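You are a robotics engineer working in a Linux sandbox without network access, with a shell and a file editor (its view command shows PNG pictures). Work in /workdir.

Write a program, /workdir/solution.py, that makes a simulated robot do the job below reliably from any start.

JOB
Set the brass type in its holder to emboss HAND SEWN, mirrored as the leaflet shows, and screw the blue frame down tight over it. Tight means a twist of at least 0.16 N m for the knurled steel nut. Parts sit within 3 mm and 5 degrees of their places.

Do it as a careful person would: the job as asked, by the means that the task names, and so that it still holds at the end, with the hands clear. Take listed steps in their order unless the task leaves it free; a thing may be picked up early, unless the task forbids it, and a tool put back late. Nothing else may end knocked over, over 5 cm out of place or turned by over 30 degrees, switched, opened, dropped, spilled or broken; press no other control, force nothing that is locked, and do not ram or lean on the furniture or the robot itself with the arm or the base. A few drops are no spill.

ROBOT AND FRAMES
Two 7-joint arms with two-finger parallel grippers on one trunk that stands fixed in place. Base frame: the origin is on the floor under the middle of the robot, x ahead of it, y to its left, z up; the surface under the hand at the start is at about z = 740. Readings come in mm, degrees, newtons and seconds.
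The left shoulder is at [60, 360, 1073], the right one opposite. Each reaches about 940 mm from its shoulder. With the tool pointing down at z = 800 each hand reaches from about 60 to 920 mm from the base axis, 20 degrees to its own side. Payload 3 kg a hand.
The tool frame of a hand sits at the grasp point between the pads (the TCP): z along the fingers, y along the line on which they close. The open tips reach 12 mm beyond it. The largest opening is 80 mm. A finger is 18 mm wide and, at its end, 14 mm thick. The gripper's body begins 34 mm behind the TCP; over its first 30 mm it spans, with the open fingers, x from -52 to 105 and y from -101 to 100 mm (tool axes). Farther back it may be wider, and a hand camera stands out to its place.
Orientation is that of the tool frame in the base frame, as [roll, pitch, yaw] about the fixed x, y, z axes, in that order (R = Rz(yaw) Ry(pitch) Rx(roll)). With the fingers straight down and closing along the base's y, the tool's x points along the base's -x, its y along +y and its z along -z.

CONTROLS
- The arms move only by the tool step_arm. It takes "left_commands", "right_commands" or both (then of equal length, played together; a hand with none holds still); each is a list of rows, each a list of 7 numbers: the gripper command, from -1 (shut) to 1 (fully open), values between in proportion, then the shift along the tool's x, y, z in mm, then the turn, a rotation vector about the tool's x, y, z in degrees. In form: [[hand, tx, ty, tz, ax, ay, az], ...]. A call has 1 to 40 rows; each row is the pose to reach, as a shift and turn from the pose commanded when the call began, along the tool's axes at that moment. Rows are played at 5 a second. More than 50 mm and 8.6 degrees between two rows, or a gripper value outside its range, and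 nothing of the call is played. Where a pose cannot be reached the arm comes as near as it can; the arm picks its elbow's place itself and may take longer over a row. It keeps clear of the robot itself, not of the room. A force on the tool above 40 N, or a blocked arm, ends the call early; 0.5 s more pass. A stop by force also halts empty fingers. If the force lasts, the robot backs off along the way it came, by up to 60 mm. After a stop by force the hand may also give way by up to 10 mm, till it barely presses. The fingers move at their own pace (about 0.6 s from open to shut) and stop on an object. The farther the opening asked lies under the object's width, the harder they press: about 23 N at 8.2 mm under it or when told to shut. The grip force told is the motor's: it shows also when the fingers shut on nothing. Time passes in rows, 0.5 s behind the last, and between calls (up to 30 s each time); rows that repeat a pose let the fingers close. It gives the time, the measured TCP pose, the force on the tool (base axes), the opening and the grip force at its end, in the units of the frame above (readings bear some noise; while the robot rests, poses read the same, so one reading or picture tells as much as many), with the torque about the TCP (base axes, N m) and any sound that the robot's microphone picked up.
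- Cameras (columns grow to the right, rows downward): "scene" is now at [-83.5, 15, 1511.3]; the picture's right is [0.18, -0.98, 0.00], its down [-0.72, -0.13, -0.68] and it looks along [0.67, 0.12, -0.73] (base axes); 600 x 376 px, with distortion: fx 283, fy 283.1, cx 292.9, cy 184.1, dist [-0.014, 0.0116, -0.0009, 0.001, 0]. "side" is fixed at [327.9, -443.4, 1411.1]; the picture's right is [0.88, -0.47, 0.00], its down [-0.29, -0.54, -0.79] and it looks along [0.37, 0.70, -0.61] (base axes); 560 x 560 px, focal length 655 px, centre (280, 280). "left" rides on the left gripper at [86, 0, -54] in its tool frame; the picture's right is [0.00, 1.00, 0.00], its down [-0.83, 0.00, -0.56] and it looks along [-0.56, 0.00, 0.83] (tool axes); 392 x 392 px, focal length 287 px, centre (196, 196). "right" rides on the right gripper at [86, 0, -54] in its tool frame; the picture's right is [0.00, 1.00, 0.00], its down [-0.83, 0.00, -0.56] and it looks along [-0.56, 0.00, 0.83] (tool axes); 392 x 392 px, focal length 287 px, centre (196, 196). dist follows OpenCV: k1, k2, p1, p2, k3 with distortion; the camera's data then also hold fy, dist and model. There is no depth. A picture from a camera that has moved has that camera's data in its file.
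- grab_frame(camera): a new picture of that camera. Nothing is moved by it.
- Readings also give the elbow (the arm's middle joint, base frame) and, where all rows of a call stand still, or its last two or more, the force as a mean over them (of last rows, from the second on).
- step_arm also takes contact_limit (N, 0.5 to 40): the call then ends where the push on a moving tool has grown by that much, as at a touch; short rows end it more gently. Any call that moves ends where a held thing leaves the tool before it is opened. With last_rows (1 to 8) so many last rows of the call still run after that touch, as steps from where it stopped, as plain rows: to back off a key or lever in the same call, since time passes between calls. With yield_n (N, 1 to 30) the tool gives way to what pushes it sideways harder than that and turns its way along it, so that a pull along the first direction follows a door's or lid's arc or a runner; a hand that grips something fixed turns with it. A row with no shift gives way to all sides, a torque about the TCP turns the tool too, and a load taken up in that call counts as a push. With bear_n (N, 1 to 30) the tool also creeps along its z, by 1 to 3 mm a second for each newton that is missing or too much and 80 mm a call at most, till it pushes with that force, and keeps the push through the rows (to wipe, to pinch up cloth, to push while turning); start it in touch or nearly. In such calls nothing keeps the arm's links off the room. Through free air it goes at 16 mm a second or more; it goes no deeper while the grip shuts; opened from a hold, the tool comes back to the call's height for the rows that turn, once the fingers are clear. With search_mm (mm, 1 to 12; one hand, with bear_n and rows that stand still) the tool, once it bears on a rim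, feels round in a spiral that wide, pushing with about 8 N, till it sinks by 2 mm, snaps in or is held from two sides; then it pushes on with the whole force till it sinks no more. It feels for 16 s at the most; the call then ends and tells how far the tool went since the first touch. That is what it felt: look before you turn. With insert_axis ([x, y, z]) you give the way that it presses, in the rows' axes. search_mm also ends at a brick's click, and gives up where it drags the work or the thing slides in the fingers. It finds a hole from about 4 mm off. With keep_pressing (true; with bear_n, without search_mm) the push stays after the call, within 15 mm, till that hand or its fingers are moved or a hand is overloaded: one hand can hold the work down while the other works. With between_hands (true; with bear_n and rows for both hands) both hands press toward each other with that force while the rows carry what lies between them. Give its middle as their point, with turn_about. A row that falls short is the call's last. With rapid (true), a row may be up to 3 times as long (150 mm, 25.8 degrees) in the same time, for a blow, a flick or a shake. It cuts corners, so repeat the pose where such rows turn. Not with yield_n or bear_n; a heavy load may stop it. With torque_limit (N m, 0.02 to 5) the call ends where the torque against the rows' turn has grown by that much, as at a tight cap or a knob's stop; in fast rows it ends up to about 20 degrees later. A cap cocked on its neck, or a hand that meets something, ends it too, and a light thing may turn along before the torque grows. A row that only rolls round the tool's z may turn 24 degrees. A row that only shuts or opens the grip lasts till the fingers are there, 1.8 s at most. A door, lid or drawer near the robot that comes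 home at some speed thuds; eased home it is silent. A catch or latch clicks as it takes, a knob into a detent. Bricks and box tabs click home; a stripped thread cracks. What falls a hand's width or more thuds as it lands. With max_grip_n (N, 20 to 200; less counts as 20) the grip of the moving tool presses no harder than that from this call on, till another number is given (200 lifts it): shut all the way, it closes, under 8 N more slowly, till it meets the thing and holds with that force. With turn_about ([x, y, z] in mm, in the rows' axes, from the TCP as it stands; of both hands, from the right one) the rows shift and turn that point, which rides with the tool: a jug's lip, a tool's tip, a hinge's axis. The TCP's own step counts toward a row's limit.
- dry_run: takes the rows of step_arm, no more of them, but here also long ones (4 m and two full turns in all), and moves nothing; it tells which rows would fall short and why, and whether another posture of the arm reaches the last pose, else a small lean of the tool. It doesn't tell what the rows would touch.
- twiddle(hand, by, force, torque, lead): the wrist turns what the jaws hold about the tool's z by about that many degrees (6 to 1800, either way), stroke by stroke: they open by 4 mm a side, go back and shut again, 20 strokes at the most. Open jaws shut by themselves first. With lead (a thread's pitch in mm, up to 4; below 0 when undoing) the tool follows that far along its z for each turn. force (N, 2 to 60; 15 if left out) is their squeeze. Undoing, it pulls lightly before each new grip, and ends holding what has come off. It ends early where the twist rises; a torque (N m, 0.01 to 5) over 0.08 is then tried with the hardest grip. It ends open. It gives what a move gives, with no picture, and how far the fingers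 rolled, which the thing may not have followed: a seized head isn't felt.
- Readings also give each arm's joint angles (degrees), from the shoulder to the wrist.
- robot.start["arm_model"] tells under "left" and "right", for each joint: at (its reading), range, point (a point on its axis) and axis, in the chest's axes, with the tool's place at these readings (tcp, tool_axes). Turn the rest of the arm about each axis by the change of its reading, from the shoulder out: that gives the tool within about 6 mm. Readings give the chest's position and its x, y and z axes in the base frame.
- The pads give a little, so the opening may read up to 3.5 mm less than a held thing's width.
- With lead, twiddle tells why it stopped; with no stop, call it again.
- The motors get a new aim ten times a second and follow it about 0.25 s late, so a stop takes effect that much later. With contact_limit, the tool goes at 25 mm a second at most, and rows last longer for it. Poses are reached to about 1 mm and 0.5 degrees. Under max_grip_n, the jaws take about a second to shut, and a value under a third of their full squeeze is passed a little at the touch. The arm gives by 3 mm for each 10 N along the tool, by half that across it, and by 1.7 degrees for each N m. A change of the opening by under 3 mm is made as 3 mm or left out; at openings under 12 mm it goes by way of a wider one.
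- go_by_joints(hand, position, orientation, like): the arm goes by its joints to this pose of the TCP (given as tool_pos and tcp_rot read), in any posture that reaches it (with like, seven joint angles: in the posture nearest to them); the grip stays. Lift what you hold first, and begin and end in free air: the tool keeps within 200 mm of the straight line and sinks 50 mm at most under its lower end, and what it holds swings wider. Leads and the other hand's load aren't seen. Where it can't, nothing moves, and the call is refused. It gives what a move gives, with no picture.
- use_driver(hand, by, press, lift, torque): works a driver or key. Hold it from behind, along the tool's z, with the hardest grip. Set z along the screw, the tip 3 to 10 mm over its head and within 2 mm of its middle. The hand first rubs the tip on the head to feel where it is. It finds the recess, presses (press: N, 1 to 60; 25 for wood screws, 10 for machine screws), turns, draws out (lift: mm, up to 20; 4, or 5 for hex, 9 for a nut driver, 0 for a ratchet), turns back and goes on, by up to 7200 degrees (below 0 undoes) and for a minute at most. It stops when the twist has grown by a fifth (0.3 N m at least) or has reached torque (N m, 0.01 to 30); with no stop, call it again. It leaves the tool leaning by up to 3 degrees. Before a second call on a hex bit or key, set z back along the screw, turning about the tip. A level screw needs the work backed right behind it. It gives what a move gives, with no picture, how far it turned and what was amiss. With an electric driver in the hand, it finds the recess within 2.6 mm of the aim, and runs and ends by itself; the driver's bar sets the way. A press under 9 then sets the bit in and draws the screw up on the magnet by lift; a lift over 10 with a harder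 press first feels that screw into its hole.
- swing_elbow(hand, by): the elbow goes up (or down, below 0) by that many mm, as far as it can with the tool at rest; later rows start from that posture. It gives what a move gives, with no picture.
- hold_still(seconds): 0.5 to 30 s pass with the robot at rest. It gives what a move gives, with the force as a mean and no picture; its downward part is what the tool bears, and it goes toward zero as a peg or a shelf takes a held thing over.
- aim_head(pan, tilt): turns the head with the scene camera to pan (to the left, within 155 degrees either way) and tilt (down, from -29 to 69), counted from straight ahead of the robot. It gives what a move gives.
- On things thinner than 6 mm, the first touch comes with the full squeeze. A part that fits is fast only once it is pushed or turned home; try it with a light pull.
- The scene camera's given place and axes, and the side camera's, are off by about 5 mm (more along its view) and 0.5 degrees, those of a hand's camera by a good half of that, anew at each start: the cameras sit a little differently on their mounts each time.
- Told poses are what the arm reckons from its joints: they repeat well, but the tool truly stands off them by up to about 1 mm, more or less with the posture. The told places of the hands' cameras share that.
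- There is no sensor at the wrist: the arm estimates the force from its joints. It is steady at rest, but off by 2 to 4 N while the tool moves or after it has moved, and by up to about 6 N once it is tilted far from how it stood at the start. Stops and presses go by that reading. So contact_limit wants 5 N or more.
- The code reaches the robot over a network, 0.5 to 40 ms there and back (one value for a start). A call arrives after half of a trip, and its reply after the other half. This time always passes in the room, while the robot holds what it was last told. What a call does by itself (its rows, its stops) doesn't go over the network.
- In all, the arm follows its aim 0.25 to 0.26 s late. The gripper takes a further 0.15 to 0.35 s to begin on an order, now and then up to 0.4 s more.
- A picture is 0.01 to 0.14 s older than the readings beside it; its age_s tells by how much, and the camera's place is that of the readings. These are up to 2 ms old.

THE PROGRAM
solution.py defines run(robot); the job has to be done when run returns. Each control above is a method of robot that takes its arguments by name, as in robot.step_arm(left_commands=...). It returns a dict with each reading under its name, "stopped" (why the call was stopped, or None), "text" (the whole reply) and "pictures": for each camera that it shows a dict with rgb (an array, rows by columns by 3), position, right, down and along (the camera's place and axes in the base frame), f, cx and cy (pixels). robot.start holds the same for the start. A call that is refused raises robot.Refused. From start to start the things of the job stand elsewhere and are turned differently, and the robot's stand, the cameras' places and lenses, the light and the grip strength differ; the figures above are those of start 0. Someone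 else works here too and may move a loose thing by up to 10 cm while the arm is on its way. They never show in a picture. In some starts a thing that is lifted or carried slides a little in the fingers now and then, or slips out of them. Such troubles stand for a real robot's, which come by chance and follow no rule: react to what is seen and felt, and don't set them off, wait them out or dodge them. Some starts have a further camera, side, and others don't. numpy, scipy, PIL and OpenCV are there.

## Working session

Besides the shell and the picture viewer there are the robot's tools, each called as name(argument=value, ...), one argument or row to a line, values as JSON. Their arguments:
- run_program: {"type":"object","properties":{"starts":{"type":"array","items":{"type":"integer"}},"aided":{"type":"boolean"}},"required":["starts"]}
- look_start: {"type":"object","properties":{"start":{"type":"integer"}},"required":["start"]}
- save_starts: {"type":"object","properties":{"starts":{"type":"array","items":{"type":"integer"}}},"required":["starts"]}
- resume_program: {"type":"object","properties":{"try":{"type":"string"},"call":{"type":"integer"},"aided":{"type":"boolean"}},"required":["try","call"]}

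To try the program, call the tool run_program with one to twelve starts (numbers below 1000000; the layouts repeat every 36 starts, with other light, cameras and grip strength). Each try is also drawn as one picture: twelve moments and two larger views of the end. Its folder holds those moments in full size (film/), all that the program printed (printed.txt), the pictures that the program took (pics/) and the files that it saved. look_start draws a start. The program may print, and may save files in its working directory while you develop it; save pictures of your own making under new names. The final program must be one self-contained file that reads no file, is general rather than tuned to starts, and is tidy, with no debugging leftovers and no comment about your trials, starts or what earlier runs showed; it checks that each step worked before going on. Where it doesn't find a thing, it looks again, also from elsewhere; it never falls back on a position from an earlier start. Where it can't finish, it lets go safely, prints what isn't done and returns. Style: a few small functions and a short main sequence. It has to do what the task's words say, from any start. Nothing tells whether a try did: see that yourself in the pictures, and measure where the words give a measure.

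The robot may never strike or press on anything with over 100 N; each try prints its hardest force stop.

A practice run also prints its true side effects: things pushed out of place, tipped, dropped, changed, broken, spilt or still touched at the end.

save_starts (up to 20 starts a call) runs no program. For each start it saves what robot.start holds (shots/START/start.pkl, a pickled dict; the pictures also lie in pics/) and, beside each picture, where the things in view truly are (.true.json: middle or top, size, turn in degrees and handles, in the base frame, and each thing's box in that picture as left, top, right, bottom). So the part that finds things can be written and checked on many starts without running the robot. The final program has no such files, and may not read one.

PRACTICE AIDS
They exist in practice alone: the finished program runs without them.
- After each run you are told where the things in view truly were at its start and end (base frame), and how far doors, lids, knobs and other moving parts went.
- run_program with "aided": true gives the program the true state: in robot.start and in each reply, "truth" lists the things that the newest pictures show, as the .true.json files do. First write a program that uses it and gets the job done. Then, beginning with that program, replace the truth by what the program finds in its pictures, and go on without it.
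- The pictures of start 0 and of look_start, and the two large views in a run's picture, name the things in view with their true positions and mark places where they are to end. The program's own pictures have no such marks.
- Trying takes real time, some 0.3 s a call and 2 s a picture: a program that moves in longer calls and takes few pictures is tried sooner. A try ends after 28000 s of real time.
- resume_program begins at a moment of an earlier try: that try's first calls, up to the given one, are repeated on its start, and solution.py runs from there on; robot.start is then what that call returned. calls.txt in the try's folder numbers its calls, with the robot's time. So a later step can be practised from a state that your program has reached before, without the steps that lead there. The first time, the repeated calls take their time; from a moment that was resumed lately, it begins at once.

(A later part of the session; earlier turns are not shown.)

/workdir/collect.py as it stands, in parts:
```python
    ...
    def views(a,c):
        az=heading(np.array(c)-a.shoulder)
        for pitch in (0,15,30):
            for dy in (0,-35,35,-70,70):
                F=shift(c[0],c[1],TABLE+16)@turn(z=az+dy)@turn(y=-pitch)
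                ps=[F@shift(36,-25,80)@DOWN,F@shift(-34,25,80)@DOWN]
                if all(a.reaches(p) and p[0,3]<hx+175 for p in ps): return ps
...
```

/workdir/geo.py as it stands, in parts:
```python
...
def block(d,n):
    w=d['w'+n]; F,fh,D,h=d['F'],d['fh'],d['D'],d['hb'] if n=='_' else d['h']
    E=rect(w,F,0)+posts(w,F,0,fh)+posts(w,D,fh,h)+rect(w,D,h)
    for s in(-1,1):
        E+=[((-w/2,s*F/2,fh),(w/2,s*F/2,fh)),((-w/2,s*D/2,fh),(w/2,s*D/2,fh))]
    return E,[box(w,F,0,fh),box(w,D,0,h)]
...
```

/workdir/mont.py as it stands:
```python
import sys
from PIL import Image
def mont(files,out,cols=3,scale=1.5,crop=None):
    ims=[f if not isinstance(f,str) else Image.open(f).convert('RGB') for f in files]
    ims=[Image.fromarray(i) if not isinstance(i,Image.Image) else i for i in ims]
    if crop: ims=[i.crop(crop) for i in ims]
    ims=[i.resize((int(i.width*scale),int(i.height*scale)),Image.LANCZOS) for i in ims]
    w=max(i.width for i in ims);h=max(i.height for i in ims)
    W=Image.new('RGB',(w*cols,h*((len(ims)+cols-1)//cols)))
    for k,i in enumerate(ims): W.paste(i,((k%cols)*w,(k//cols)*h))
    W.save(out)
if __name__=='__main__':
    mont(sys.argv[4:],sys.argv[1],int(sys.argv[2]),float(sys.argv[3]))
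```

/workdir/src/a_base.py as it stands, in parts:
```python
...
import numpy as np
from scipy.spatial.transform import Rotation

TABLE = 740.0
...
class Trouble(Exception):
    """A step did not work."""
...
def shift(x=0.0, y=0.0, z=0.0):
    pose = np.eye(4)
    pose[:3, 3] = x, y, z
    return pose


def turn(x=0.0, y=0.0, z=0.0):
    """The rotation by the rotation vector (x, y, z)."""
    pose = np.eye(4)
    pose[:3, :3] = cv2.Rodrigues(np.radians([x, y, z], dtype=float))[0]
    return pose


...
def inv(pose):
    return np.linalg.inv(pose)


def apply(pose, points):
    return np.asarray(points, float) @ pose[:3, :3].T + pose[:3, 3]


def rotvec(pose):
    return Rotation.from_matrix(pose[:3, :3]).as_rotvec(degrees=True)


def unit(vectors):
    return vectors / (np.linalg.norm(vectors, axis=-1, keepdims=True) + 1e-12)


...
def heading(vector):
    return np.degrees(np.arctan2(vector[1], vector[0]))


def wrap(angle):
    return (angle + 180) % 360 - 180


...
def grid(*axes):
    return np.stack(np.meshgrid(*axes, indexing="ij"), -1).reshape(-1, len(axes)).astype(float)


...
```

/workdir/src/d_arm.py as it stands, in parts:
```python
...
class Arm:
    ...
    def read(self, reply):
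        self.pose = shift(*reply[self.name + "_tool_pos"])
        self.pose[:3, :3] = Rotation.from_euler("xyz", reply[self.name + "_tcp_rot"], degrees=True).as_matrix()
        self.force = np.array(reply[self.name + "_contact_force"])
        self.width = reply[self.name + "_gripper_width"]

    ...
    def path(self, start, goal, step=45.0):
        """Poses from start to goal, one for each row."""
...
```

View /workdir/v/a.png

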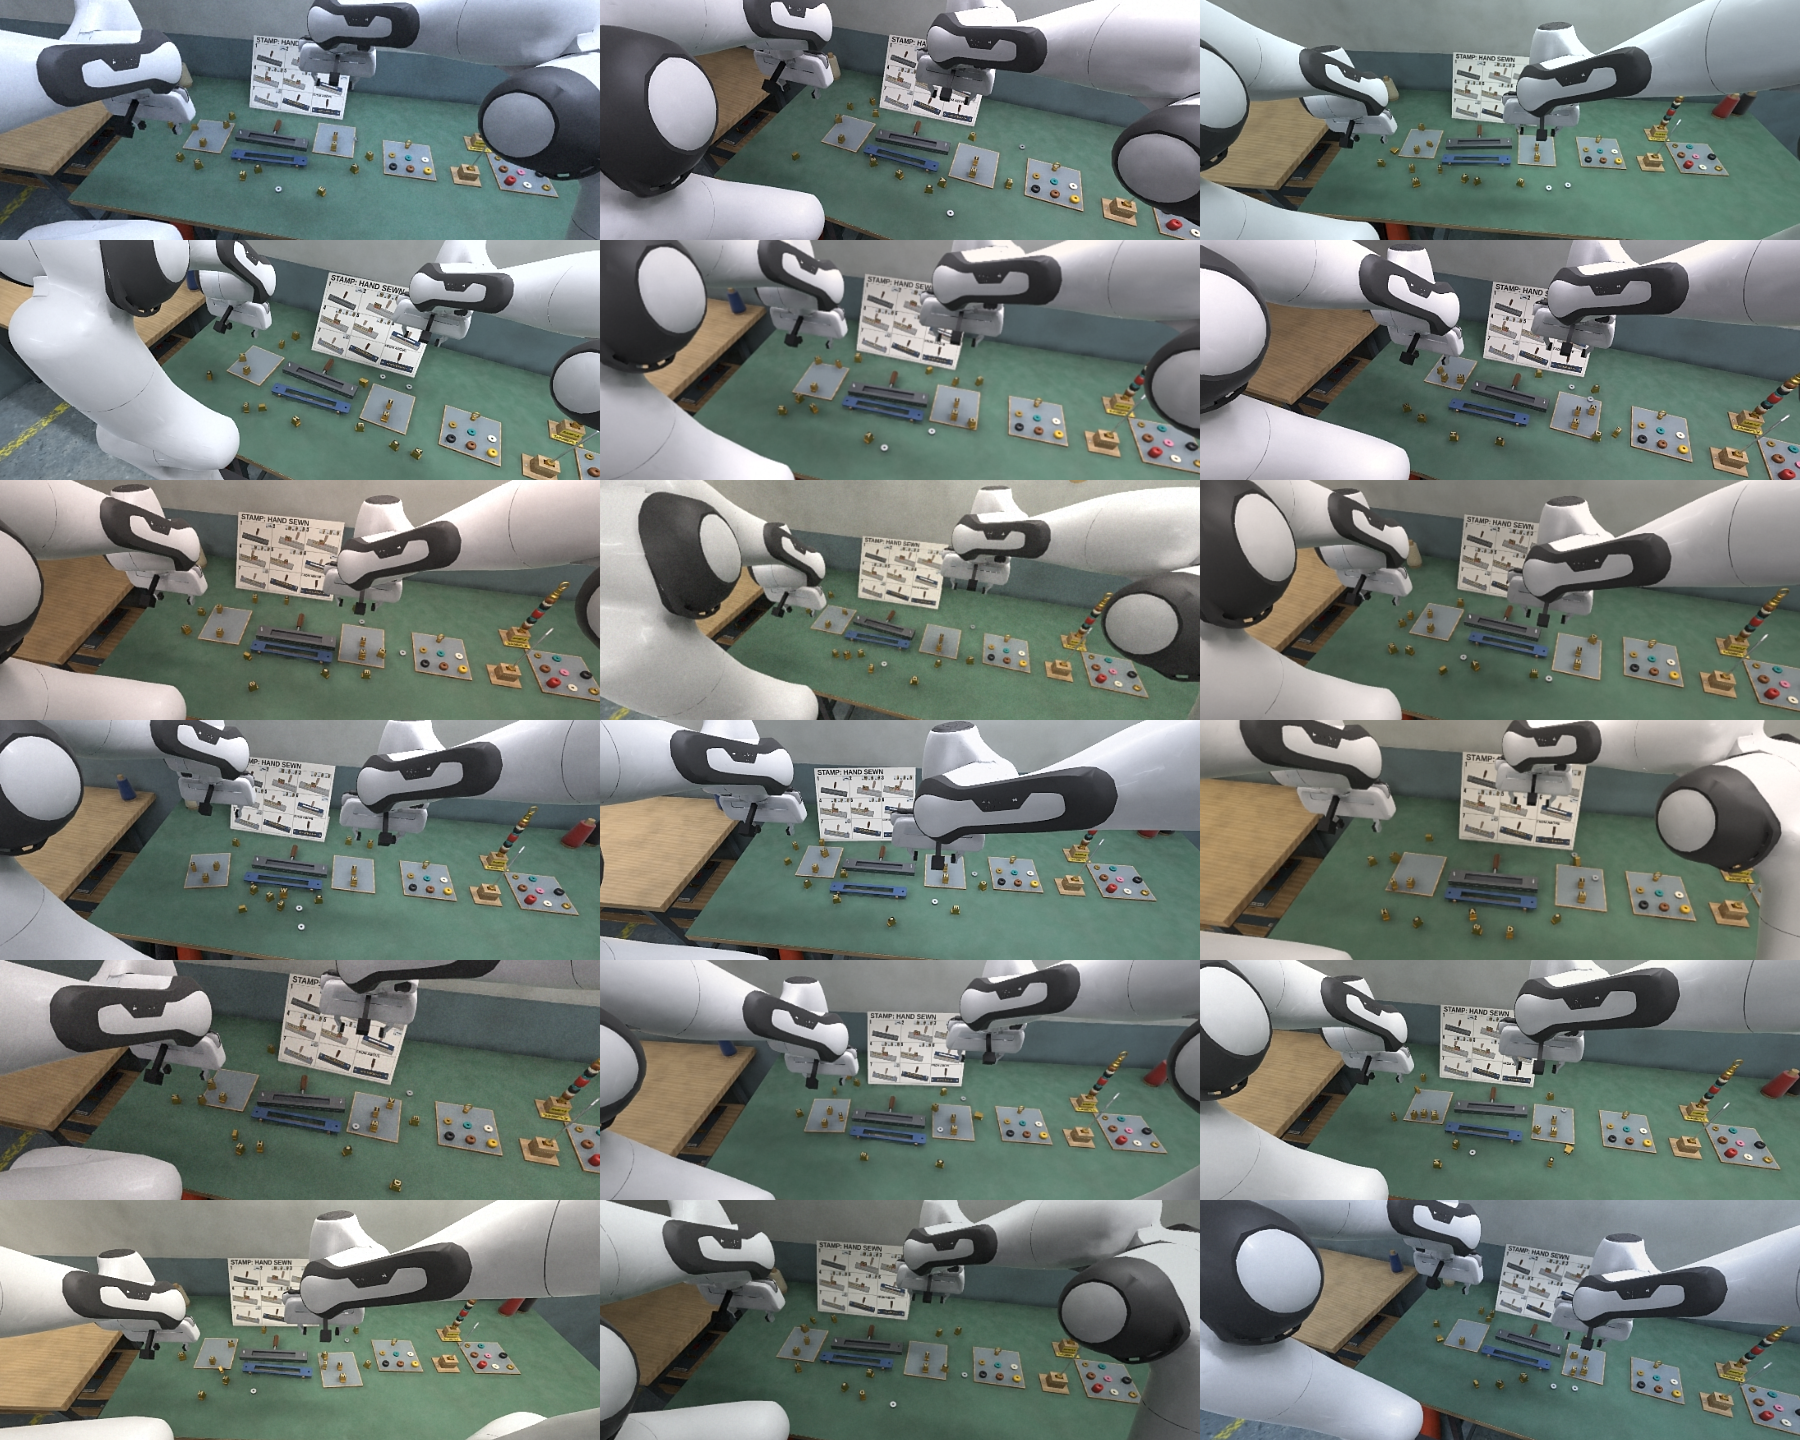

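```bash
cd /workdir && python3 - <<'E'
import pickle,numpy as np,cv2
from mont import mont
P=pickle.load(open('runs/006_start0/pics.pkl','rb'))
print([(i,p.get('tag'),round(p.get('w',0),1)) for i,p in enumerate(P)])
Q=pickle.load(open('runs/005_start0/pics.pkl','rb'))
sel=[p for p in P if 'over' in str(p.get('tag'))][:3]+[p for p in P if 'at' in str(p.get('tag'))][:1]
mont([p['rgb'] for p in sel]+[Q[0]['rgb'],Q[2]['rgb']],'v/a.png',3,3.0,crop=(96,190,296,392))
E
```

```text
[(0, 'hover', 31.6), (1, 'at', 31.6), (2, 'gripped', 20.7), (3, 'lifted', 20.7), (4, 'over', 20.7), (5, 'in', 20.7), (6, 'after', 30.8), (7, 'hover', 30.8), (8, 'at', 30.8), (9, 'gripped', 20.7), (10, 'lifted', 20.7), (11, 'over', 20.7), (12, 'in', 20.7), (13, 'after', 29.6), (14, 'hover', 32.8), (15, 'at', 32.8), (16, 'gripped', 20.7), (17, 'lifted', 20.7), (18, 'over', 20.7), (19, 'in', 20.7), (20, 'after', 29.6), (21, 'hover', 32.8), (22, 'at', 32.8), (23, 'gripped', 20.7), (24, 'lifted', 20.7), (25, 'over', 20.7), (26, 'in', 20.7), (27, 'after', 29.6), (28, 'fhover', 55.8), (29, 'fgrip', 43.7), (30, 'flift', 43.7), (31, 'fover', 43.7), (32, 'fover2', 43.7), (33, 'fin', 43.7), (34, 'fafter', 55.8), (35, 'nhover', 33.5), (36, 'ngrip', 21.1), (37, 'nover', 21.1), (38, 'nover2', 21.1), (39, 'non', 21.1), (40, 'tw', 10.9), (41, 'tw', 0.0), (42, 'tw', 0.0), (43, 'tw', 0.0), (44, 'tw', 0.0), (45, 'nafter', 40.2)]
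```

View /workdir/v/a.png

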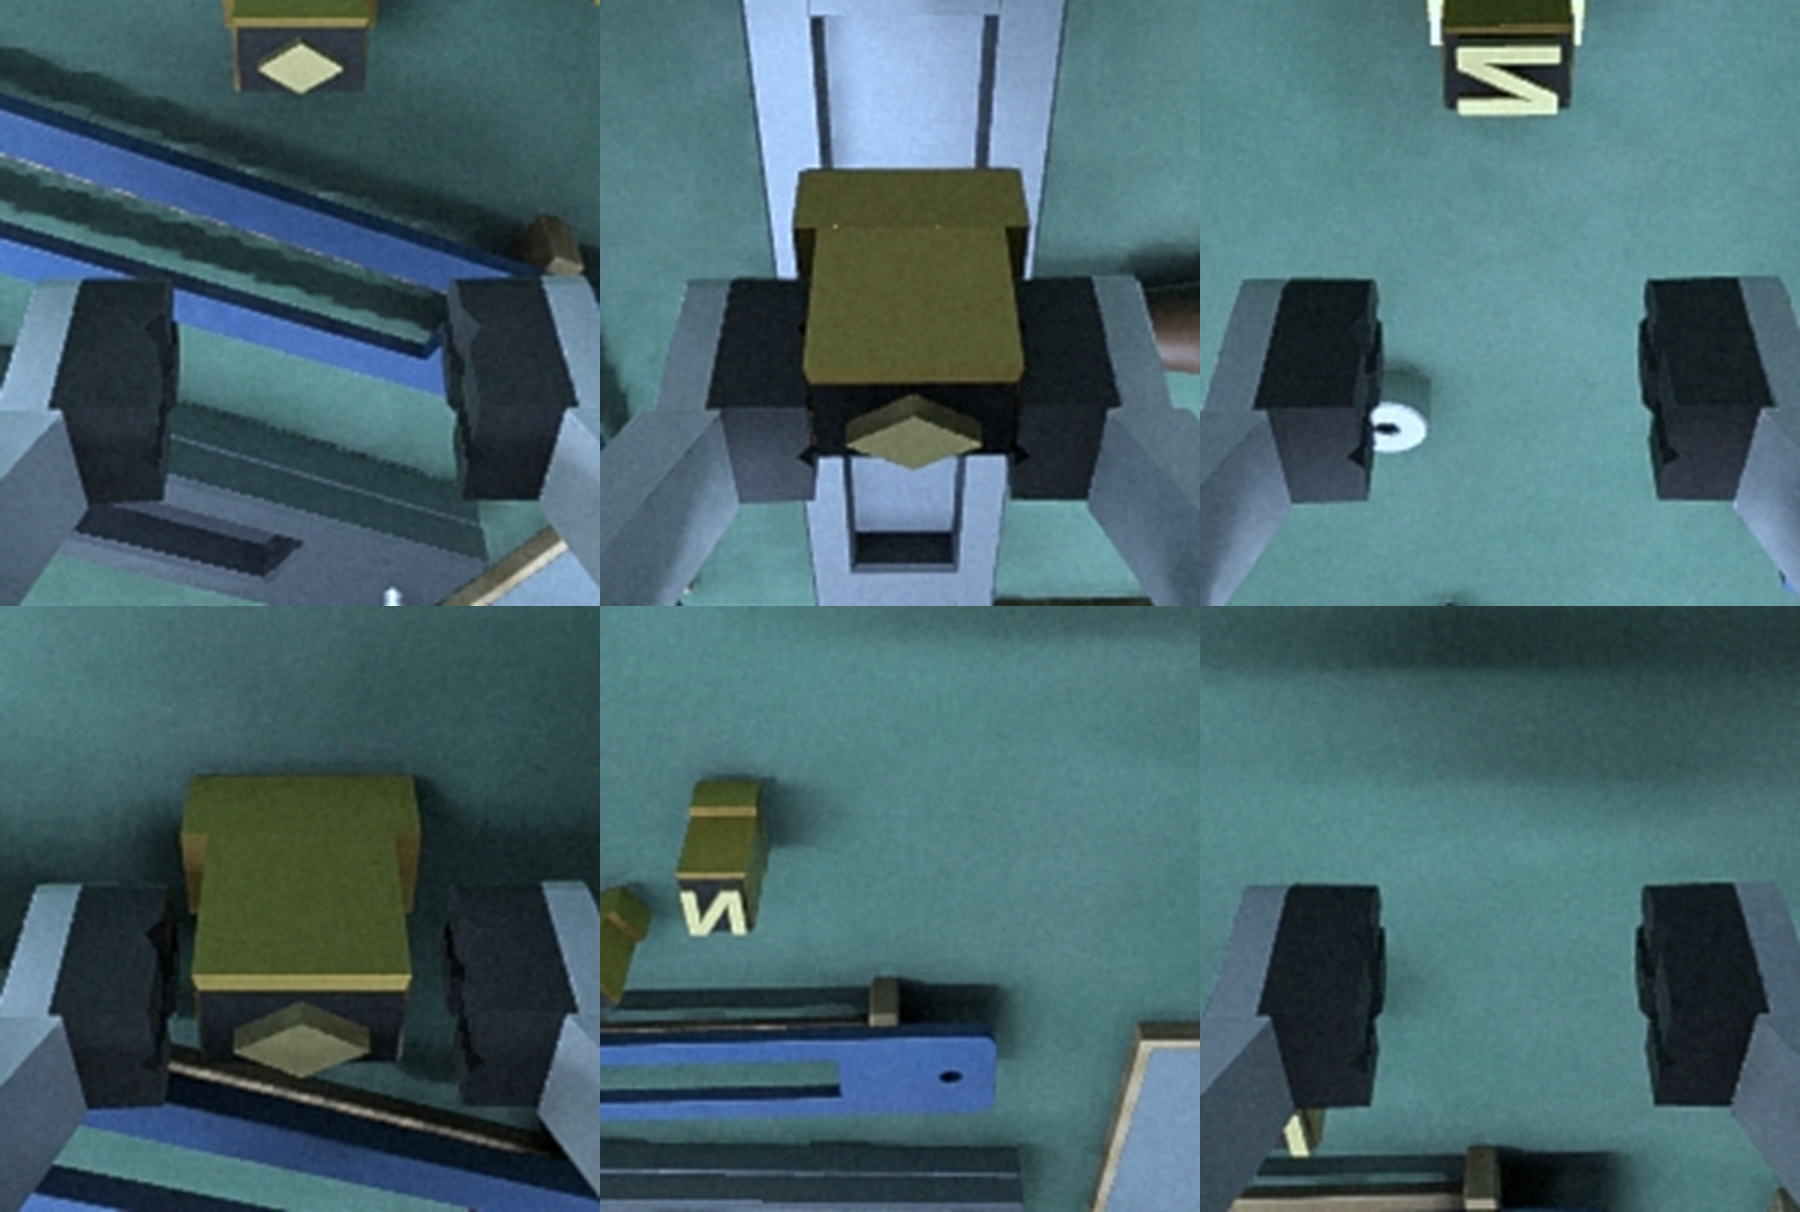

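```bash
cd /workdir && cat > src/b_view.py <<'E'

# ---------------------------------------------------------------- pictures

CELL = 2.5                              # the maps of the table top
MAP_X, MAP_Y = np.arange(150, 1250, CELL), np.arange(-600, 1000, CELL)
MAP = grid(MAP_X, MAP_Y, [TABLE]).reshape(len(MAP_X), len(MAP_Y), 3)
FINGER = [(grid([-9.5, 9.5], [0, 15], [-9, 11]))]
FINGER += [np.r_[grid([-10.5, 10.5], [6, 18], [-8]), grid([-11, 11], [8, 30], [-22, -40])]]


class View:
    """A picture of a hand camera, with its pixels sorted by colour."""

    def __init__(self, picture, arm):
        self.arm, self.tool = arm, arm.pose
        self.told = shift(*picture["position"])
        self.told[:3, :3] = np.transpose([picture[axis] for axis in ("right", "down", "along")])
        self.focus, self.middle = picture["f"], np.array([picture["cx"], picture["cy"]]) - 0.5
        rgb = cv2.GaussianBlur(np.float32(picture["rgb"]), (0, 0), 0.6) + 3
        self.tone = np.sqrt(rgb)
        self.free = np.ones(rgb.shape[:2], np.float32)
        for part, side in product(FINGER, (-1, 1)):
            self.cover(self.free, apply(self.tool, (part + [0, arm.width / 2, 0]) * [1, side, 1]), 0)
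        if arm.balance is None:
            green = rgb[rgb.argmax(2) == 1]
            arm.balance = np.float32([0.77, 1, 0.9] / np.median(green / green[:, 1:2], 0))
        red, green, blue = np.log(rgb * arm.balance).transpose(2, 0, 1)
        self.light = red
        red, blue = red - green, blue - green
        self.brass = (blue < -0.25) & (red + blue < -0.17) & ((red > -0.15) | (blue < -0.4))
        self.table = (red < -0.15) & (blue < -0.03) & ~self.brass
        self.blue = (blue > 0.2) & (red < -0.08)
        self.grey = (abs(red + 0.03) < 0.13) & (abs(blue - 0.06) < 0.13)
        self.wood = (red > 0.1) & ~self.brass
        self.dark = (green < np.log(85)) & ~self.brass & ~self.table

    @property
    def camera(self):
        return self.told @ self.arm.lens

    def project(self, points):
        local = apply(inv(self.camera), points)
        return local[..., :2] / np.maximum(local[..., 2:], 1) * self.focus + self.middle

    def cover(self, picture, corners, value):
        """Paints the outline of a convex body."""
        outline = cv2.convexHull(np.int32(np.clip(self.project(corners), -2000, 2000) * 8))
        cv2.fillConvexPoly(picture, outline, value, shift=3)

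    def sample(self, layer, points):
        """The values of a layer of the picture at a table of points."""
        return cv2.remap(np.float32(layer), np.float32(self.project(points)), None, cv2.INTER_LINEAR)


def chart(views, layer, height):
    """A map of the share of the views that show a colour at this height over the table; NaN where none sees it."""
    points = MAP + [0, 0, height]
    shown, seen = np.moveaxis(sum(v.sample(np.dstack([getattr(v, layer) * v.free, v.free]), points) for v in views), 2, 0)
    return shown / np.where(seen > 0.5, seen, np.nan)


def peaks(values, least, apart):
    """The places on a map where it has its summits, the highest first."""
    summits = (values > least) & (values >= cv2.dilate(values, np.ones((5, 5))))
    found = []
    for place in MAP[summits][np.argsort(-values[summits])]:
        if all(np.linalg.norm(place - other) > apart for other in found):
            found.append(place)
    return found
E
cat > src/c_shapes.py <<'E'

# ---------------------------------------------------------------- shapes, and fitting them to pictures

def box(length, depth, bottom, top, x=0.0, y=0.0):
    return grid([x - length / 2, x + length / 2], [y - depth / 2, y + depth / 2], [bottom, top])


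def rectangle(length, depth, z):
    return [(sx * length / 2, sy * depth / 2, z) for sx, sy in ((1, 1), (-1, 1), (-1, -1), (1, -1), (1, 1))]


def circle(radius, z, x=0.0, count=16):
    angles = np.linspace(0, 2 * np.pi, count + 1)
    radius /= np.cos(np.pi / count) ** 0.67
    return np.c_[x + radius * np.cos(angles), radius * np.sin(angles), np.full(count + 1, z)]


class Shape:
    """Convex bodies that hide what is behind them, and points along the edges that pictures show."""

    def __init__(self, bodies, lines, spacing=2.0):
        self.bodies = bodies
        self.faces = [np.unique(ConvexHull(body).equations.round(6), axis=0) for body in bodies]
        points, ways = [], []
        for a, b in [pair for line in lines for pair in zip(np.array(line), np.array(line)[1:])]:
            count = max(1, round(np.linalg.norm(b - a) / spacing))
            points += [a + (b - a) * (k + 0.5) / count for k in range(count)]
            ways += [unit(b - a)] * count
        self.points, self.ways = np.array(points), np.array(ways)

    def hides(self, points, eye):
        """Which of the points cannot be seen from the eye."""
        hidden = np.zeros(len(points), bool)
        for faces in self.faces:
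            outside, rate = points @ faces[:, :3].T + faces[:, 3] + 0.25, (eye - points) @ faces[:, :3].T + 1e-9
            enter = np.where(rate < 0, -outside / rate, 0).max(1)
            hidden |= np.maximum(enter, 0) < np.where(rate > 0, -outside / rate, 1).min(1)
        return hidden


def block_shape(width, height):
    """A type block. Its origin lies in its sole, x runs along the row and y toward the top of its letter."""
    lines = [rectangle(width - 0.6, 26.4, 0.4), rectangle(width - 1.4, 19.6, height)]
    for sx, sy in product((-0.5, 0.5), repeat=2):
        lines += [[(sx * width, sy * depth, z) for depth, z in ((27, 1), (27, 10.4), (21, 10.4), (21, height - 1))]]
        lines += [[(sx * width, sy * depth, 10.4), (0, sy * depth, 10.4)] for depth in (21, 27)]
    return Shape([box(width - 0.4, 26.6, 0.3, 10.4), box(width - 0.4, 20.6, 10.4, height - 0.3)], lines)


STUD, FLOOR, DECK, STUD_TOP = 128.5, 12.0, 23.0, 37.0        # the holder: x of the studs, and heights
CHANNEL = 184.5
HOLDER = Shape([box(287, 50, 0, FLOOR)] + [box(287, 10, 0, DECK, y=y) for y in (-20, 20)]
               + [box(50, 50, 0, DECK, x=x) for x in (-118.5, 118.5)] + [box(22, 100, 0, 26, y=72)],
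               [rectangle(287, 50, DECK), rectangle(186.6, 29.6, DECK)], 4)
FRAME = Shape([box(285, 10, 0, 5, y=y) for y in (-17, 17)] + [box(49, 44, 0, 5, x=x) for x in (-118, 118)],
              [rectangle(285, 44, 5), rectangle(187, 23, 5), circle(3.5, 5, STUD, 8), circle(3.5, 5, -STUD, 8)], 4)
NUT = Shape([np.r_[circle(10.5, 0), circle(10.5, 11)]], [circle(10.2, 11), circle(2.8, 11, count=8), circle(10.5, 0.3)])
LEAFLET = Shape([np.r_[box(420, 193, -1, 0, y=96.5), box(420, 1, 264, 265, y=96.5)]],
                [[(-210, 40, 110), (-210, 0, 0), (210, 0, 0), (210, 40, 110)]], 8)


def find_edges(shape, pose, view, reach, blocked=()):
    """Looks across the visible edges of a shape, up to reach pixels, for those in the picture.

    Returns points on the edges, the pixels that each moves across its edge for a mm along x, y and z,
    how many pixels off the edge of the picture lies, and how strong that is.
    """
    eye, points = view.camera[:3, 3], apply(pose, shape.points)
    pixels = view.project(points)
    shown = (pixels > 4).all(1) & (pixels < np.array(view.free.shape[::-1]) - 5).all(1)
    shown[shown] = view.free[tuple(np.int32(pixels[shown].round()).T[::-1])] > 0
    for other, place in [(shape, pose), *blocked]:
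        shown &= ~other.hides(apply(inv(place), points), apply(inv(place), eye))
    if not shown.any():
        return np.zeros((0, 3)), np.zeros((0, 3)), np.zeros(0), np.zeros(0)
    points, pixels, ways = points[shown], pixels[shown], shape.ways[shown] @ pose[:3, :3].T
    slopes = (view.project(points[:, None] + 0.01 * np.eye(3)) - pixels[:, None]) / 0.01
    along = unit(np.einsum("nij,ni->nj", slopes, ways))
    across = along[:, ::-1] * [1, -1]
    steps = np.arange(-reach - 1, reach + 1.1, 0.25)
    lines = pixels[:, None] + steps[:, None] * across[:, None]
    tones = sum(cv2.remap(view.tone, np.float32(lines + k * along[:, None]), None, cv2.INTER_CUBIC) for k in (-1, 0, 1)) / 3
    change = np.linalg.norm(tones[:, 6:] - tones[:, :-6], axis=2)
    before, here, after, steps = change[:, :-2], change[:, 1:-1], change[:, 2:], steps[4:-4]
    summits = here * (here > before) * (here >= after)
    best = np.arange(len(points)), (summits * np.exp(-(steps / reach) ** 2)).argmax(1)
    offsets = steps[best[1]] + np.clip((before - after)[best] / ((before + after - 2 * here)[best] - 1e-9), -1, 1) / 8
    return points, np.einsum("nij,nj->ni", slopes, across), offsets, np.clip((summits[best] - 0.15) / 0.7, 0, 1)


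def levers(points, slopes, frame):
    """How the edges move in the picture for a shift (mm) and a turn (degrees) in a frame."""
    slopes = slopes @ frame[:3, :3]
    return np.c_[slopes, np.radians(np.cross(apply(inv(frame), points), slopes))]


def solve(rows, offsets, strengths, spread, so_far, scale):
    """The step that explains the offsets best, with outliers set aside and the whole way kept within its spread."""
    step, stiffness = np.zeros(len(spread)), 2 / np.square(spread)
    for width in (3 * scale, 2 * scale, scale, scale):
        weighed = rows.T * strengths / (1 + ((offsets - rows @ step) / width) ** 2)
        step = np.linalg.solve(weighed @ rows + np.diag(stiffness), weighed @ offsets - stiffness * so_far)
    return step


def fit(shape, pose, views, spread, frame=None, reaches=(5, 4, 3, 2, 2), blocked=()):
    """Moves a shape onto the edges in the views. Returns its pose and the share of its edges that are met.

    spread tells how far it is likely to be off along and about the axes of frame (the base's, if left out).
    """
    frame = shift(*pose[:3, 3]) if frame is None else frame
    so_far = np.zeros(6)
    for reach in reaches:
        found = [find_edges(shape, pose, view, reach, blocked) for view in views]
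        points, slopes, offsets, strengths = map(np.concatenate, zip(*found))
        rows = levers(points, slopes, frame)
        step = solve(rows, offsets, strengths, spread, so_far, reach / 4)
        pose, so_far = frame @ shift(*step[:3]) @ turn(*step[3:]) @ inv(frame) @ pose, so_far + step
    return pose, np.sum(strengths * np.exp(-(offsets - rows @ step) ** 2)) / (len(offsets) + 5)


FLAT = (20, 20, 0.01, 0.01, 0.01, 10)   # the spread of a thing that stands at a known height


def calibrate(arms, things, views):
    """Finds how the cameras truly sit on the hands, from flat things seen from several sides."""
    spread = np.r_[np.tile([4, 4, 4, 0.4, 0.4, 0.4], len(arms)), np.tile(FLAT, len(things))]
    so_far = np.zeros(len(spread))
    for reach in (7, 6, 5, 4, 3, 2, 2, 2):
        found = []
        for (k, thing), view in product(enumerate(things), views):
            points, slopes, offsets, strengths = find_edges(thing.shape, thing.pose, view, reach)
            rows = np.zeros((len(points), len(arms) + len(things), 6))
            rows[:, arms.index(view.arm)] = -levers(points, slopes, view.camera)
            rows[:, len(arms) + k] = levers(points, slopes, thing.pose)
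            found.append((rows.reshape(len(points), len(spread)), offsets, strengths))
        step = solve(*map(np.concatenate, zip(*found)), spread, so_far, reach / 4)
        so_far += step
        moves = [shift(*part[:3]) @ turn(*part[3:]) for part in step.reshape(-1, 6)]
        for arm, move in zip(arms, moves):
            arm.lens = arm.lens @ move
        for thing, move in zip(things, moves[len(arms):]):
            thing.pose = thing.pose @ move
E
sed -i 's/^from scipy.spatial.transform import Rotation/from scipy.spatial import ConvexHull\nfrom scipy.spatial.transform import Rotation/' src/a_base.py
cat > dv.py <<'E'
"""offline helpers"""
import pickle,glob,time,os,sys
from types import SimpleNamespace as NS
from mont import mont
for f in ['a_base','b_view','c_shapes','e_find']:
    if os.path.exists(f'/workdir/src/{f}.py'): exec(compile(open(f'/workdir/src/{f}.py').read(),f'src/{f}.py','exec'))
np.set_printoptions(precision=2,suppress=True,linewidth=170)
class A:
    def __init__(s,n): s.name=n; s.lens=np.eye(4); s.balance=None
def load(f):
    P,T=pickle.load(open(f,'rb')); arms={n:A(n) for n in('left','right')}; V=[]
    for p in P:
        a=arms[p['arm']]; a.pose=p['tcp']; a.width=p['w']; v=View(p,a); v.tag=p['tag']; v.rgb=p['rgb']; V.append(v)
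    return V,T,arms
def classes(v):
    im=np.zeros(v.free.shape+(3,),np.uint8)
    for m,c in((v.table,(0,90,0)),(v.grey,(170,170,170)),(v.blue,(0,0,255)),(v.wood,(200,0,0)),(v.brass,(255,230,0)),(v.dark,(90,0,90))): im[m]=c
    im[v.free==0]//=3
    return im
def overlay(v,items,K=4,size=100,centre=None,reach=2):
    im=cv2.resize(v.rgb,None,fx=K,fy=K,interpolation=cv2.INTER_CUBIC)
    for shape,pose in items:
        pts,_,off,st=find_edges(shape,pose,v,reach)
        for u,o,s in zip(v.project(pts),off,st): cv2.circle(im,tuple(int(a) for a in (u+.5)*K),1+(K>4),(0,255,255) if s*np.exp(-o*o)>.4 else (255,0,0),-1)
    if size is None: return im
    c=v.project(apply(items[0][1],[0,0,12]) if centre is None else centre); c=np.clip(c,size/2,392-size/2).astype(int)
    return im[(c[1]-size//2)*K:(c[1]+size//2)*K,(c[0]-size//2)*K:(c[0]+size//2)*K]
RUNS=sorted(glob.glob('/workdir/runs/01[2-4]_start*/data.pkl'))
E
python3 - <<'E'
from dv import *
ims=[]
for f in RUNS[1],RUNS[6],RUNS[2]:
    V,T,arms=load(f)
    for k in (0,9,12,-9,-5,-1): ims.append(V[k].rgb)
    for k in (0,9,12,-9,-5,-1): ims.append(classes(V[k]))
mont(ims,'v/a.png',6,.75)
E
```

```text
(no output)
```

View /workdir/v/a.png

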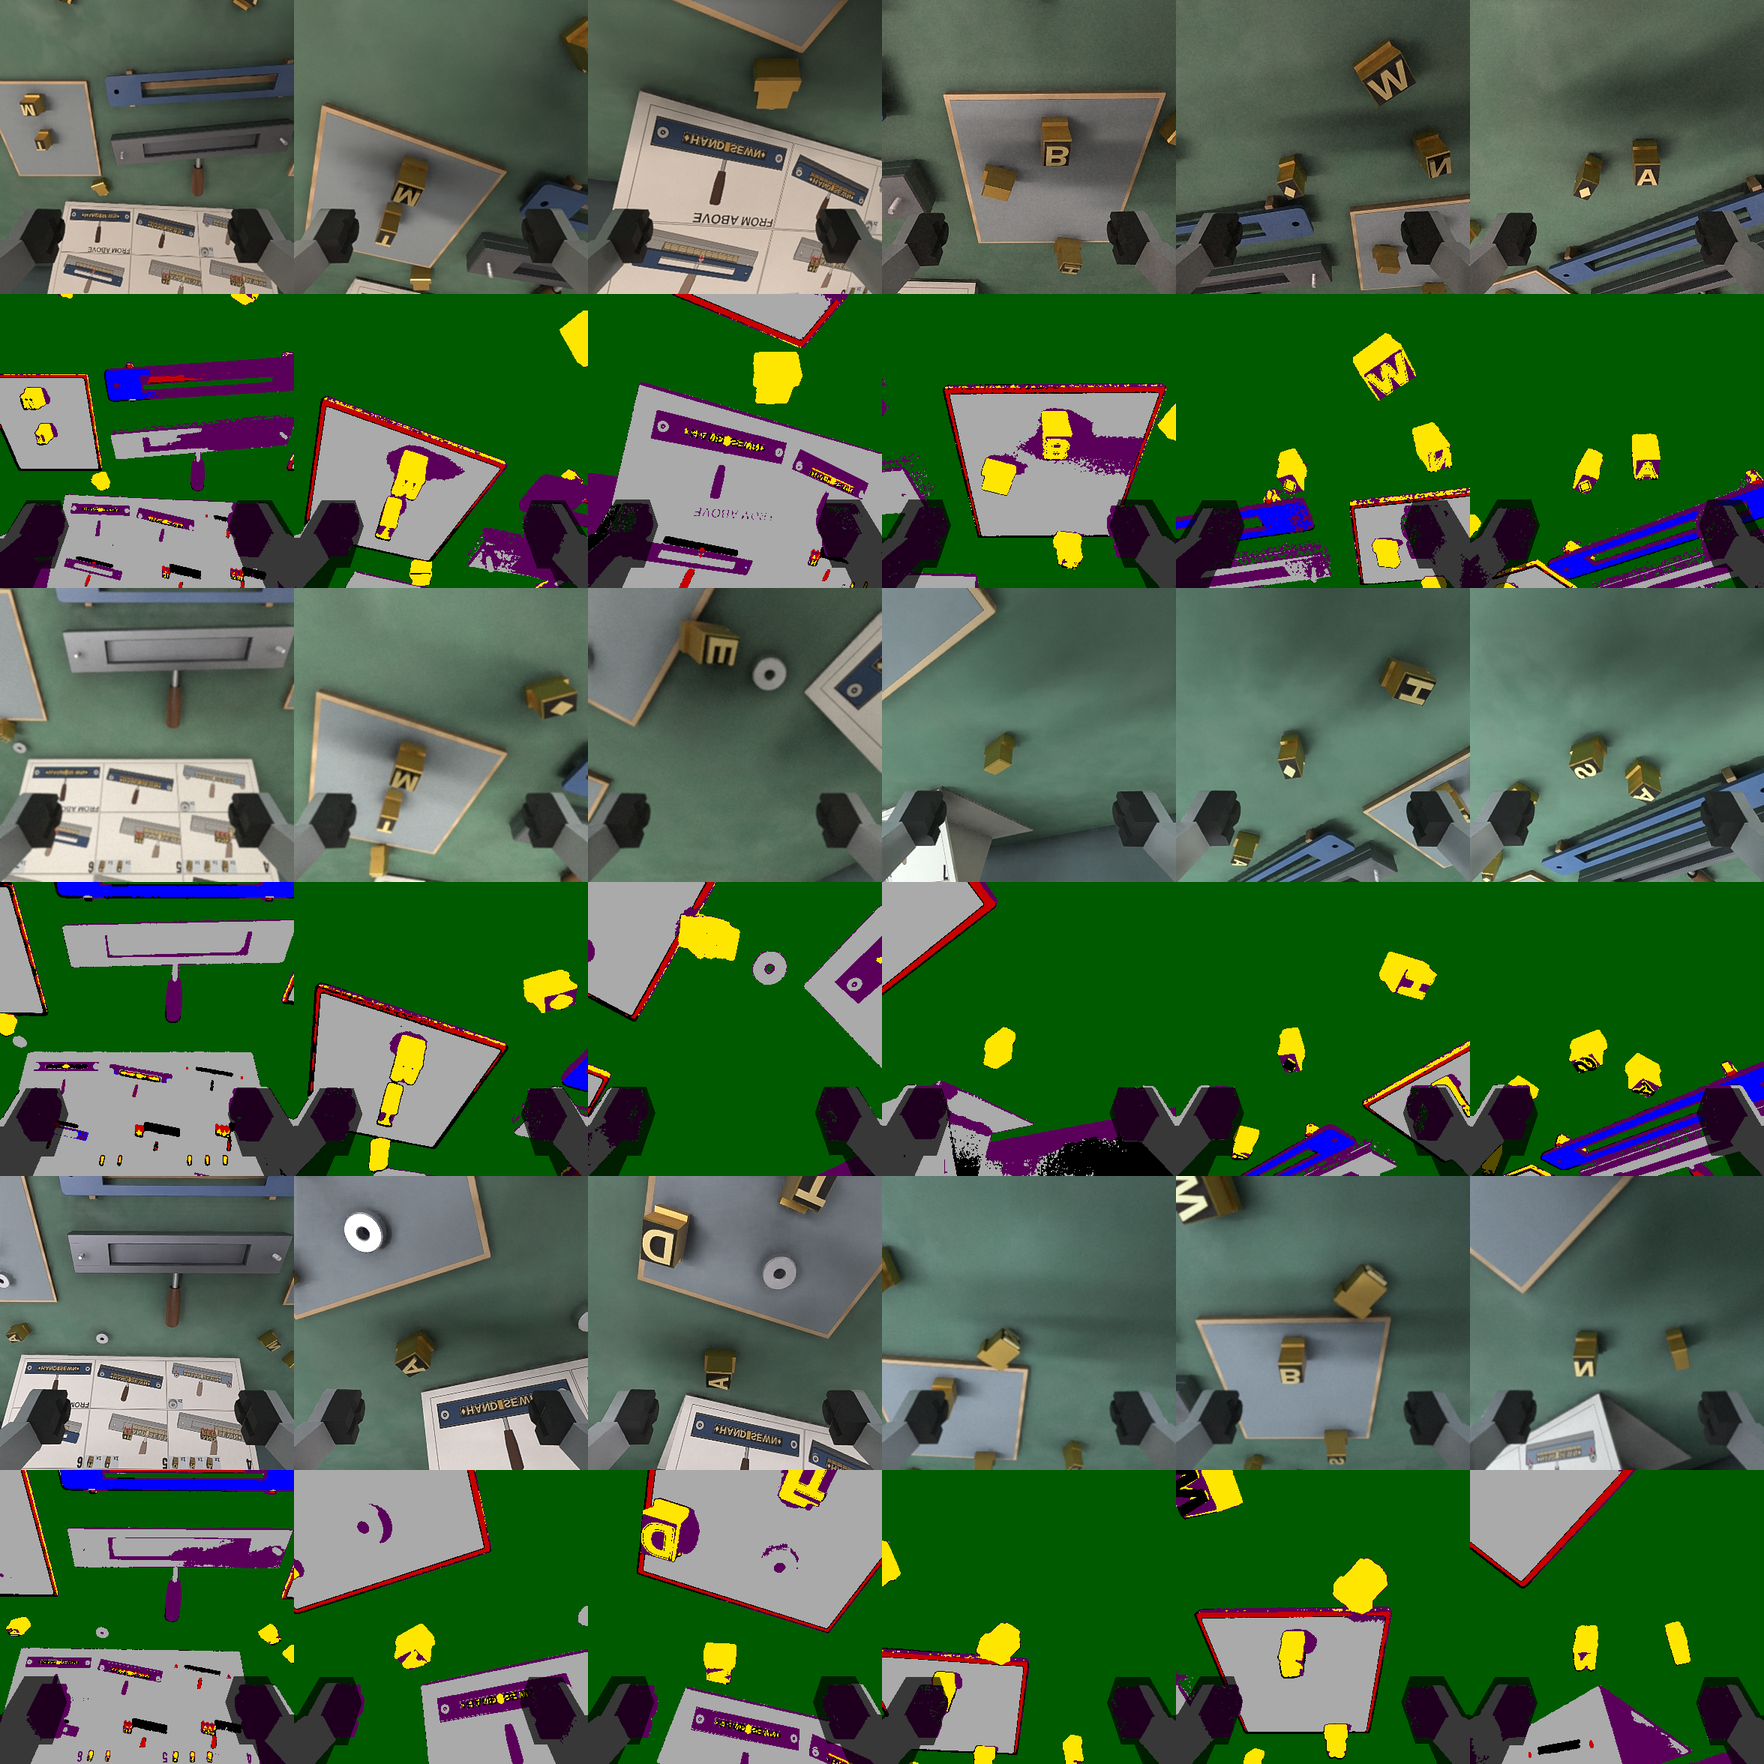

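```bash
cd /workdir && sed -i 's/^FINGER = .*/FINGER = [grid([-10, 10], [0, 16], [-9, 12]), np.r_[grid([-11, 11], [6, 20], [-8]), grid([-12, 12], [8, 32], [-22, -40])]]/; /^FINGER += /d' src/b_view.py && cat > src/e_find.py <<'E'

# ---------------------------------------------------------------- finding things

@dataclass(eq=False)
class Thing:
    name: str                           # a sign, UNREAD, "nut", "frame", "holder" or "leaflet"
    shape: Shape
    pose: np.ndarray


def find_patch(colour, inner, outer, height):
    """The pose at which a map is best filled within the box inner, and best left free from there out to outer."""
    colour = np.float32(np.nan_to_num(colour, nan=0.3))[::2, ::2]
    half = int(outer[:, 0].max() / CELL / 2) + 4
    cells = grid(*[np.arange(-half, half + 1) * CELL * 2] * 2, [0])
    colour, best = cv2.copyMakeBorder(colour, *[half] * 4, cv2.BORDER_CONSTANT), (-1, None)
    for yaw in range(-180, 0, 2):
        local = apply(turn(z=-yaw), cells)
        inside, around = [((local >= part.min(0)) & (local <= part.max(0))).all(1) for part in (inner, outer)]
        around &= ~inside
        pattern = np.float32(inside / inside.sum() - around / around.sum()).reshape(2 * half + 1, -1)
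        _, score, _, (column, row) = cv2.minMaxLoc(cv2.filter2D(colour, -1, pattern)[half:-half, half:-half])
        if score > best[0]:
            best = score, shift(*MAP[2 * row, 2 * column] + [0, 0, height]) @ turn(z=yaw)
    return best[1]


def settle(name, shape, pose, views, spread=FLAT):
    pose, met = fit(shape, pose, views, spread, reaches=(8, 7, 5, 4, 3))
    print(name,met)
    if met < 0.12:
        raise Trouble(f"the {name} is not to be seen")
    return Thing(name, shape, pose)


def find_holder(views):
    pose = find_patch(chart(views, "grey", DECK), box(287, 50, -1, 1), box(315, 100, -1, 1), 0)
    handle = [sum(v.sample(v.wood, apply(pose, grid([-4, 0, 4], side * np.arange(70, 115, 3), [18]))[None]).sum()
                  for v in views) for side in (1, -1)]
    return settle("holder", HOLDER, pose @ turn(z=180 * np.argmax(handle)), views)


def find_frame(views):
    pose = find_patch(chart(views, "blue", 19), box(285, 44, -1, 1), box(315, 80, -1, 1), 14)
    return settle("frame", FRAME, pose, views)


def find_leaflet(views):
    pose = find_patch(chart(views, "grey", 0), box(420, 30, -1, 1, y=15), box(460, 60, -1, 1), 0)
    return settle("leaflet", LEAFLET, pose, views)
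E
python3 - <<'E'
from dv import *
ims=[]
for f in RUNS:
    V,T,arms=load(f); S=[v for v in V if v.tag=='survey']; t=time.time()
    h,fr,lf=find_holder(S),find_frame(S),find_leaflet(S); t1=time.time()-t
    calibrate(list(arms.values()),[h,fr,lf],V)
    tr={t['name']:t for t in T}
    print(f[-16:-9],round(t1,1),round(time.time()-t,1),apply(h.pose,[0,47.5,18])-tr['type holder']['centre'],round(wrap(heading(h.pose[:,0])-tr['type holder']['yaw']),1),apply(fr.pose,[0,0,2])-tr['blue clamp frame']['centre'],lf.pose[:2,3],round(heading(lf.pose[:,0])),[np.r_[a.lens[:3,3],rotvec(a.lens)] for a in arms.values()])
    ims.append(overlay(S[0],[(x.shape,x.pose) for x in(h,fr,lf)],2,None))
mont(ims,'v/a.png',3,.7)
E
```

```text
holder 0.6277349191906012
frame 0.6307494012028074
leaflet 0.6204031239808531
start37 2.2 2.9 [0.06 1.92 0.  ] 0.0 [ 0.4   2.21 -0.  ] [867.63 265.36] -92 [array([ 4.39,  0.27,  0.73, -0.24,  0.29,  0.02]), array([ 0.12,  3.22,  4.99,  0.29,  0.21, -0.1 ])]
holder 0.4286064229715532
frame 0.526938875992935
leaflet 0.5665351378680596
start40 2.0 2.6 [-0.12 -0.87  0.  ] -0.4 [ 0.22 -0.55 -0.  ] [889.41  97.66] -94 [array([ 2.38, -1.81, -2.79, -0.03, -0.15,  0.46]), array([ 0.32,  1.28, -0.36,  0.15,  0.11, -0.06])]
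holder 0.6296192056944772
frame 0.7013966963178382
leaflet 0.5890449617319248
start41 2.0 2.5 [-0.61  1.34  0.  ] -0.0 [-0.33  1.32  0.  ] [811.29  28.1 ] -90 [array([ 1.21, -1.47, -0.25,  0.15, -0.33, -0.22]), array([-1.93, -1.52,  0.62, -0.09,  0.08, -0.29])]
holder 0.5634409676606112
frame 0.5364784646093959
leaflet 0.5179576255868442
start42 2.0 2.6 [-1.26 -1.04  0.  ] 0.3 [-0.77 -1.66 -0.  ] [788.69 149.19] -87 [array([-1.01,  0.92,  4.63,  0.03, -0.01,  0.18]), array([ 1.21,  1.1 ,  0.07, -0.27, -0.15, -0.02])]
holder 0.5956223002823938
frame 0.6258208381223658
leaflet 0.6780016251589693
start45 2.0 2.7 [ 1.66  0.26 -0.  ] -0.2 [ 1.37 -0.02 -0.  ] [842.09 252.41] -84 [array([-0.  , -1.67, -2.71, -0.04,  0.08, -0.17]), array([-0.59,  0.21, -3.15,  0.25,  0.31, -0.06])]
holder 0.41640508106441293
frame 0.41733285911111856
leaflet 0.42889435680437016
start56 2.0 2.6 [-0.33  0.92  0.  ] 1.0 [ 0.99 -0.39 -0.  ] [869.21 234.94] -83 [array([ 1.76, -0.17, -3.15,  0.06, -0.12, -0.27]), array([-2.24, -0.69,  4.37,  0.25, -0.  , -0.01])]
holder 0.436830447066688
frame 0.5101583195762898
leaflet 0.588790280551483
start58 2.0 2.7 [ 0.24 -0.84 -0.  ] 0.3 [-0.49 -0.41 -0.  ] [792.24  48.34] -90 [array([ 0.16,  4.14,  2.04, -0.27, -0.26, -0.05]), array([0.68, 3.44, 1.23, 0.03, 0.3 , 0.01])]
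holder 0.38102805780823806
frame 0.5598617608683681
leaflet 0.5066823235570844
start66 2.0 2.6 [ 0.21  0.17 -0.  ] 0.2 [-0.23 -0.57 -0.  ] [793.96 111.58] -89 [array([ 0.14,  0.05,  2.97,  0.37, -0.37, -0.21]), array([ 1.33, -0.84, -4.93,  0.23,  0.02,  0.25])]
holder 0.7511562952960207
frame 0.42719111545878247
leaflet 0.6631324722865177
start69 2.0 2.6 [-2.02  1.78  0.  ] 0.3 [-1.59  2.36 -0.  ] [854.46 326.12] -88 [array([ 0.88,  0.09, -5.21,  0.09,  0.01, -0.26]), array([ 3.34,  0.06,  2.69,  0.23, -0.13,  0.26])]
```

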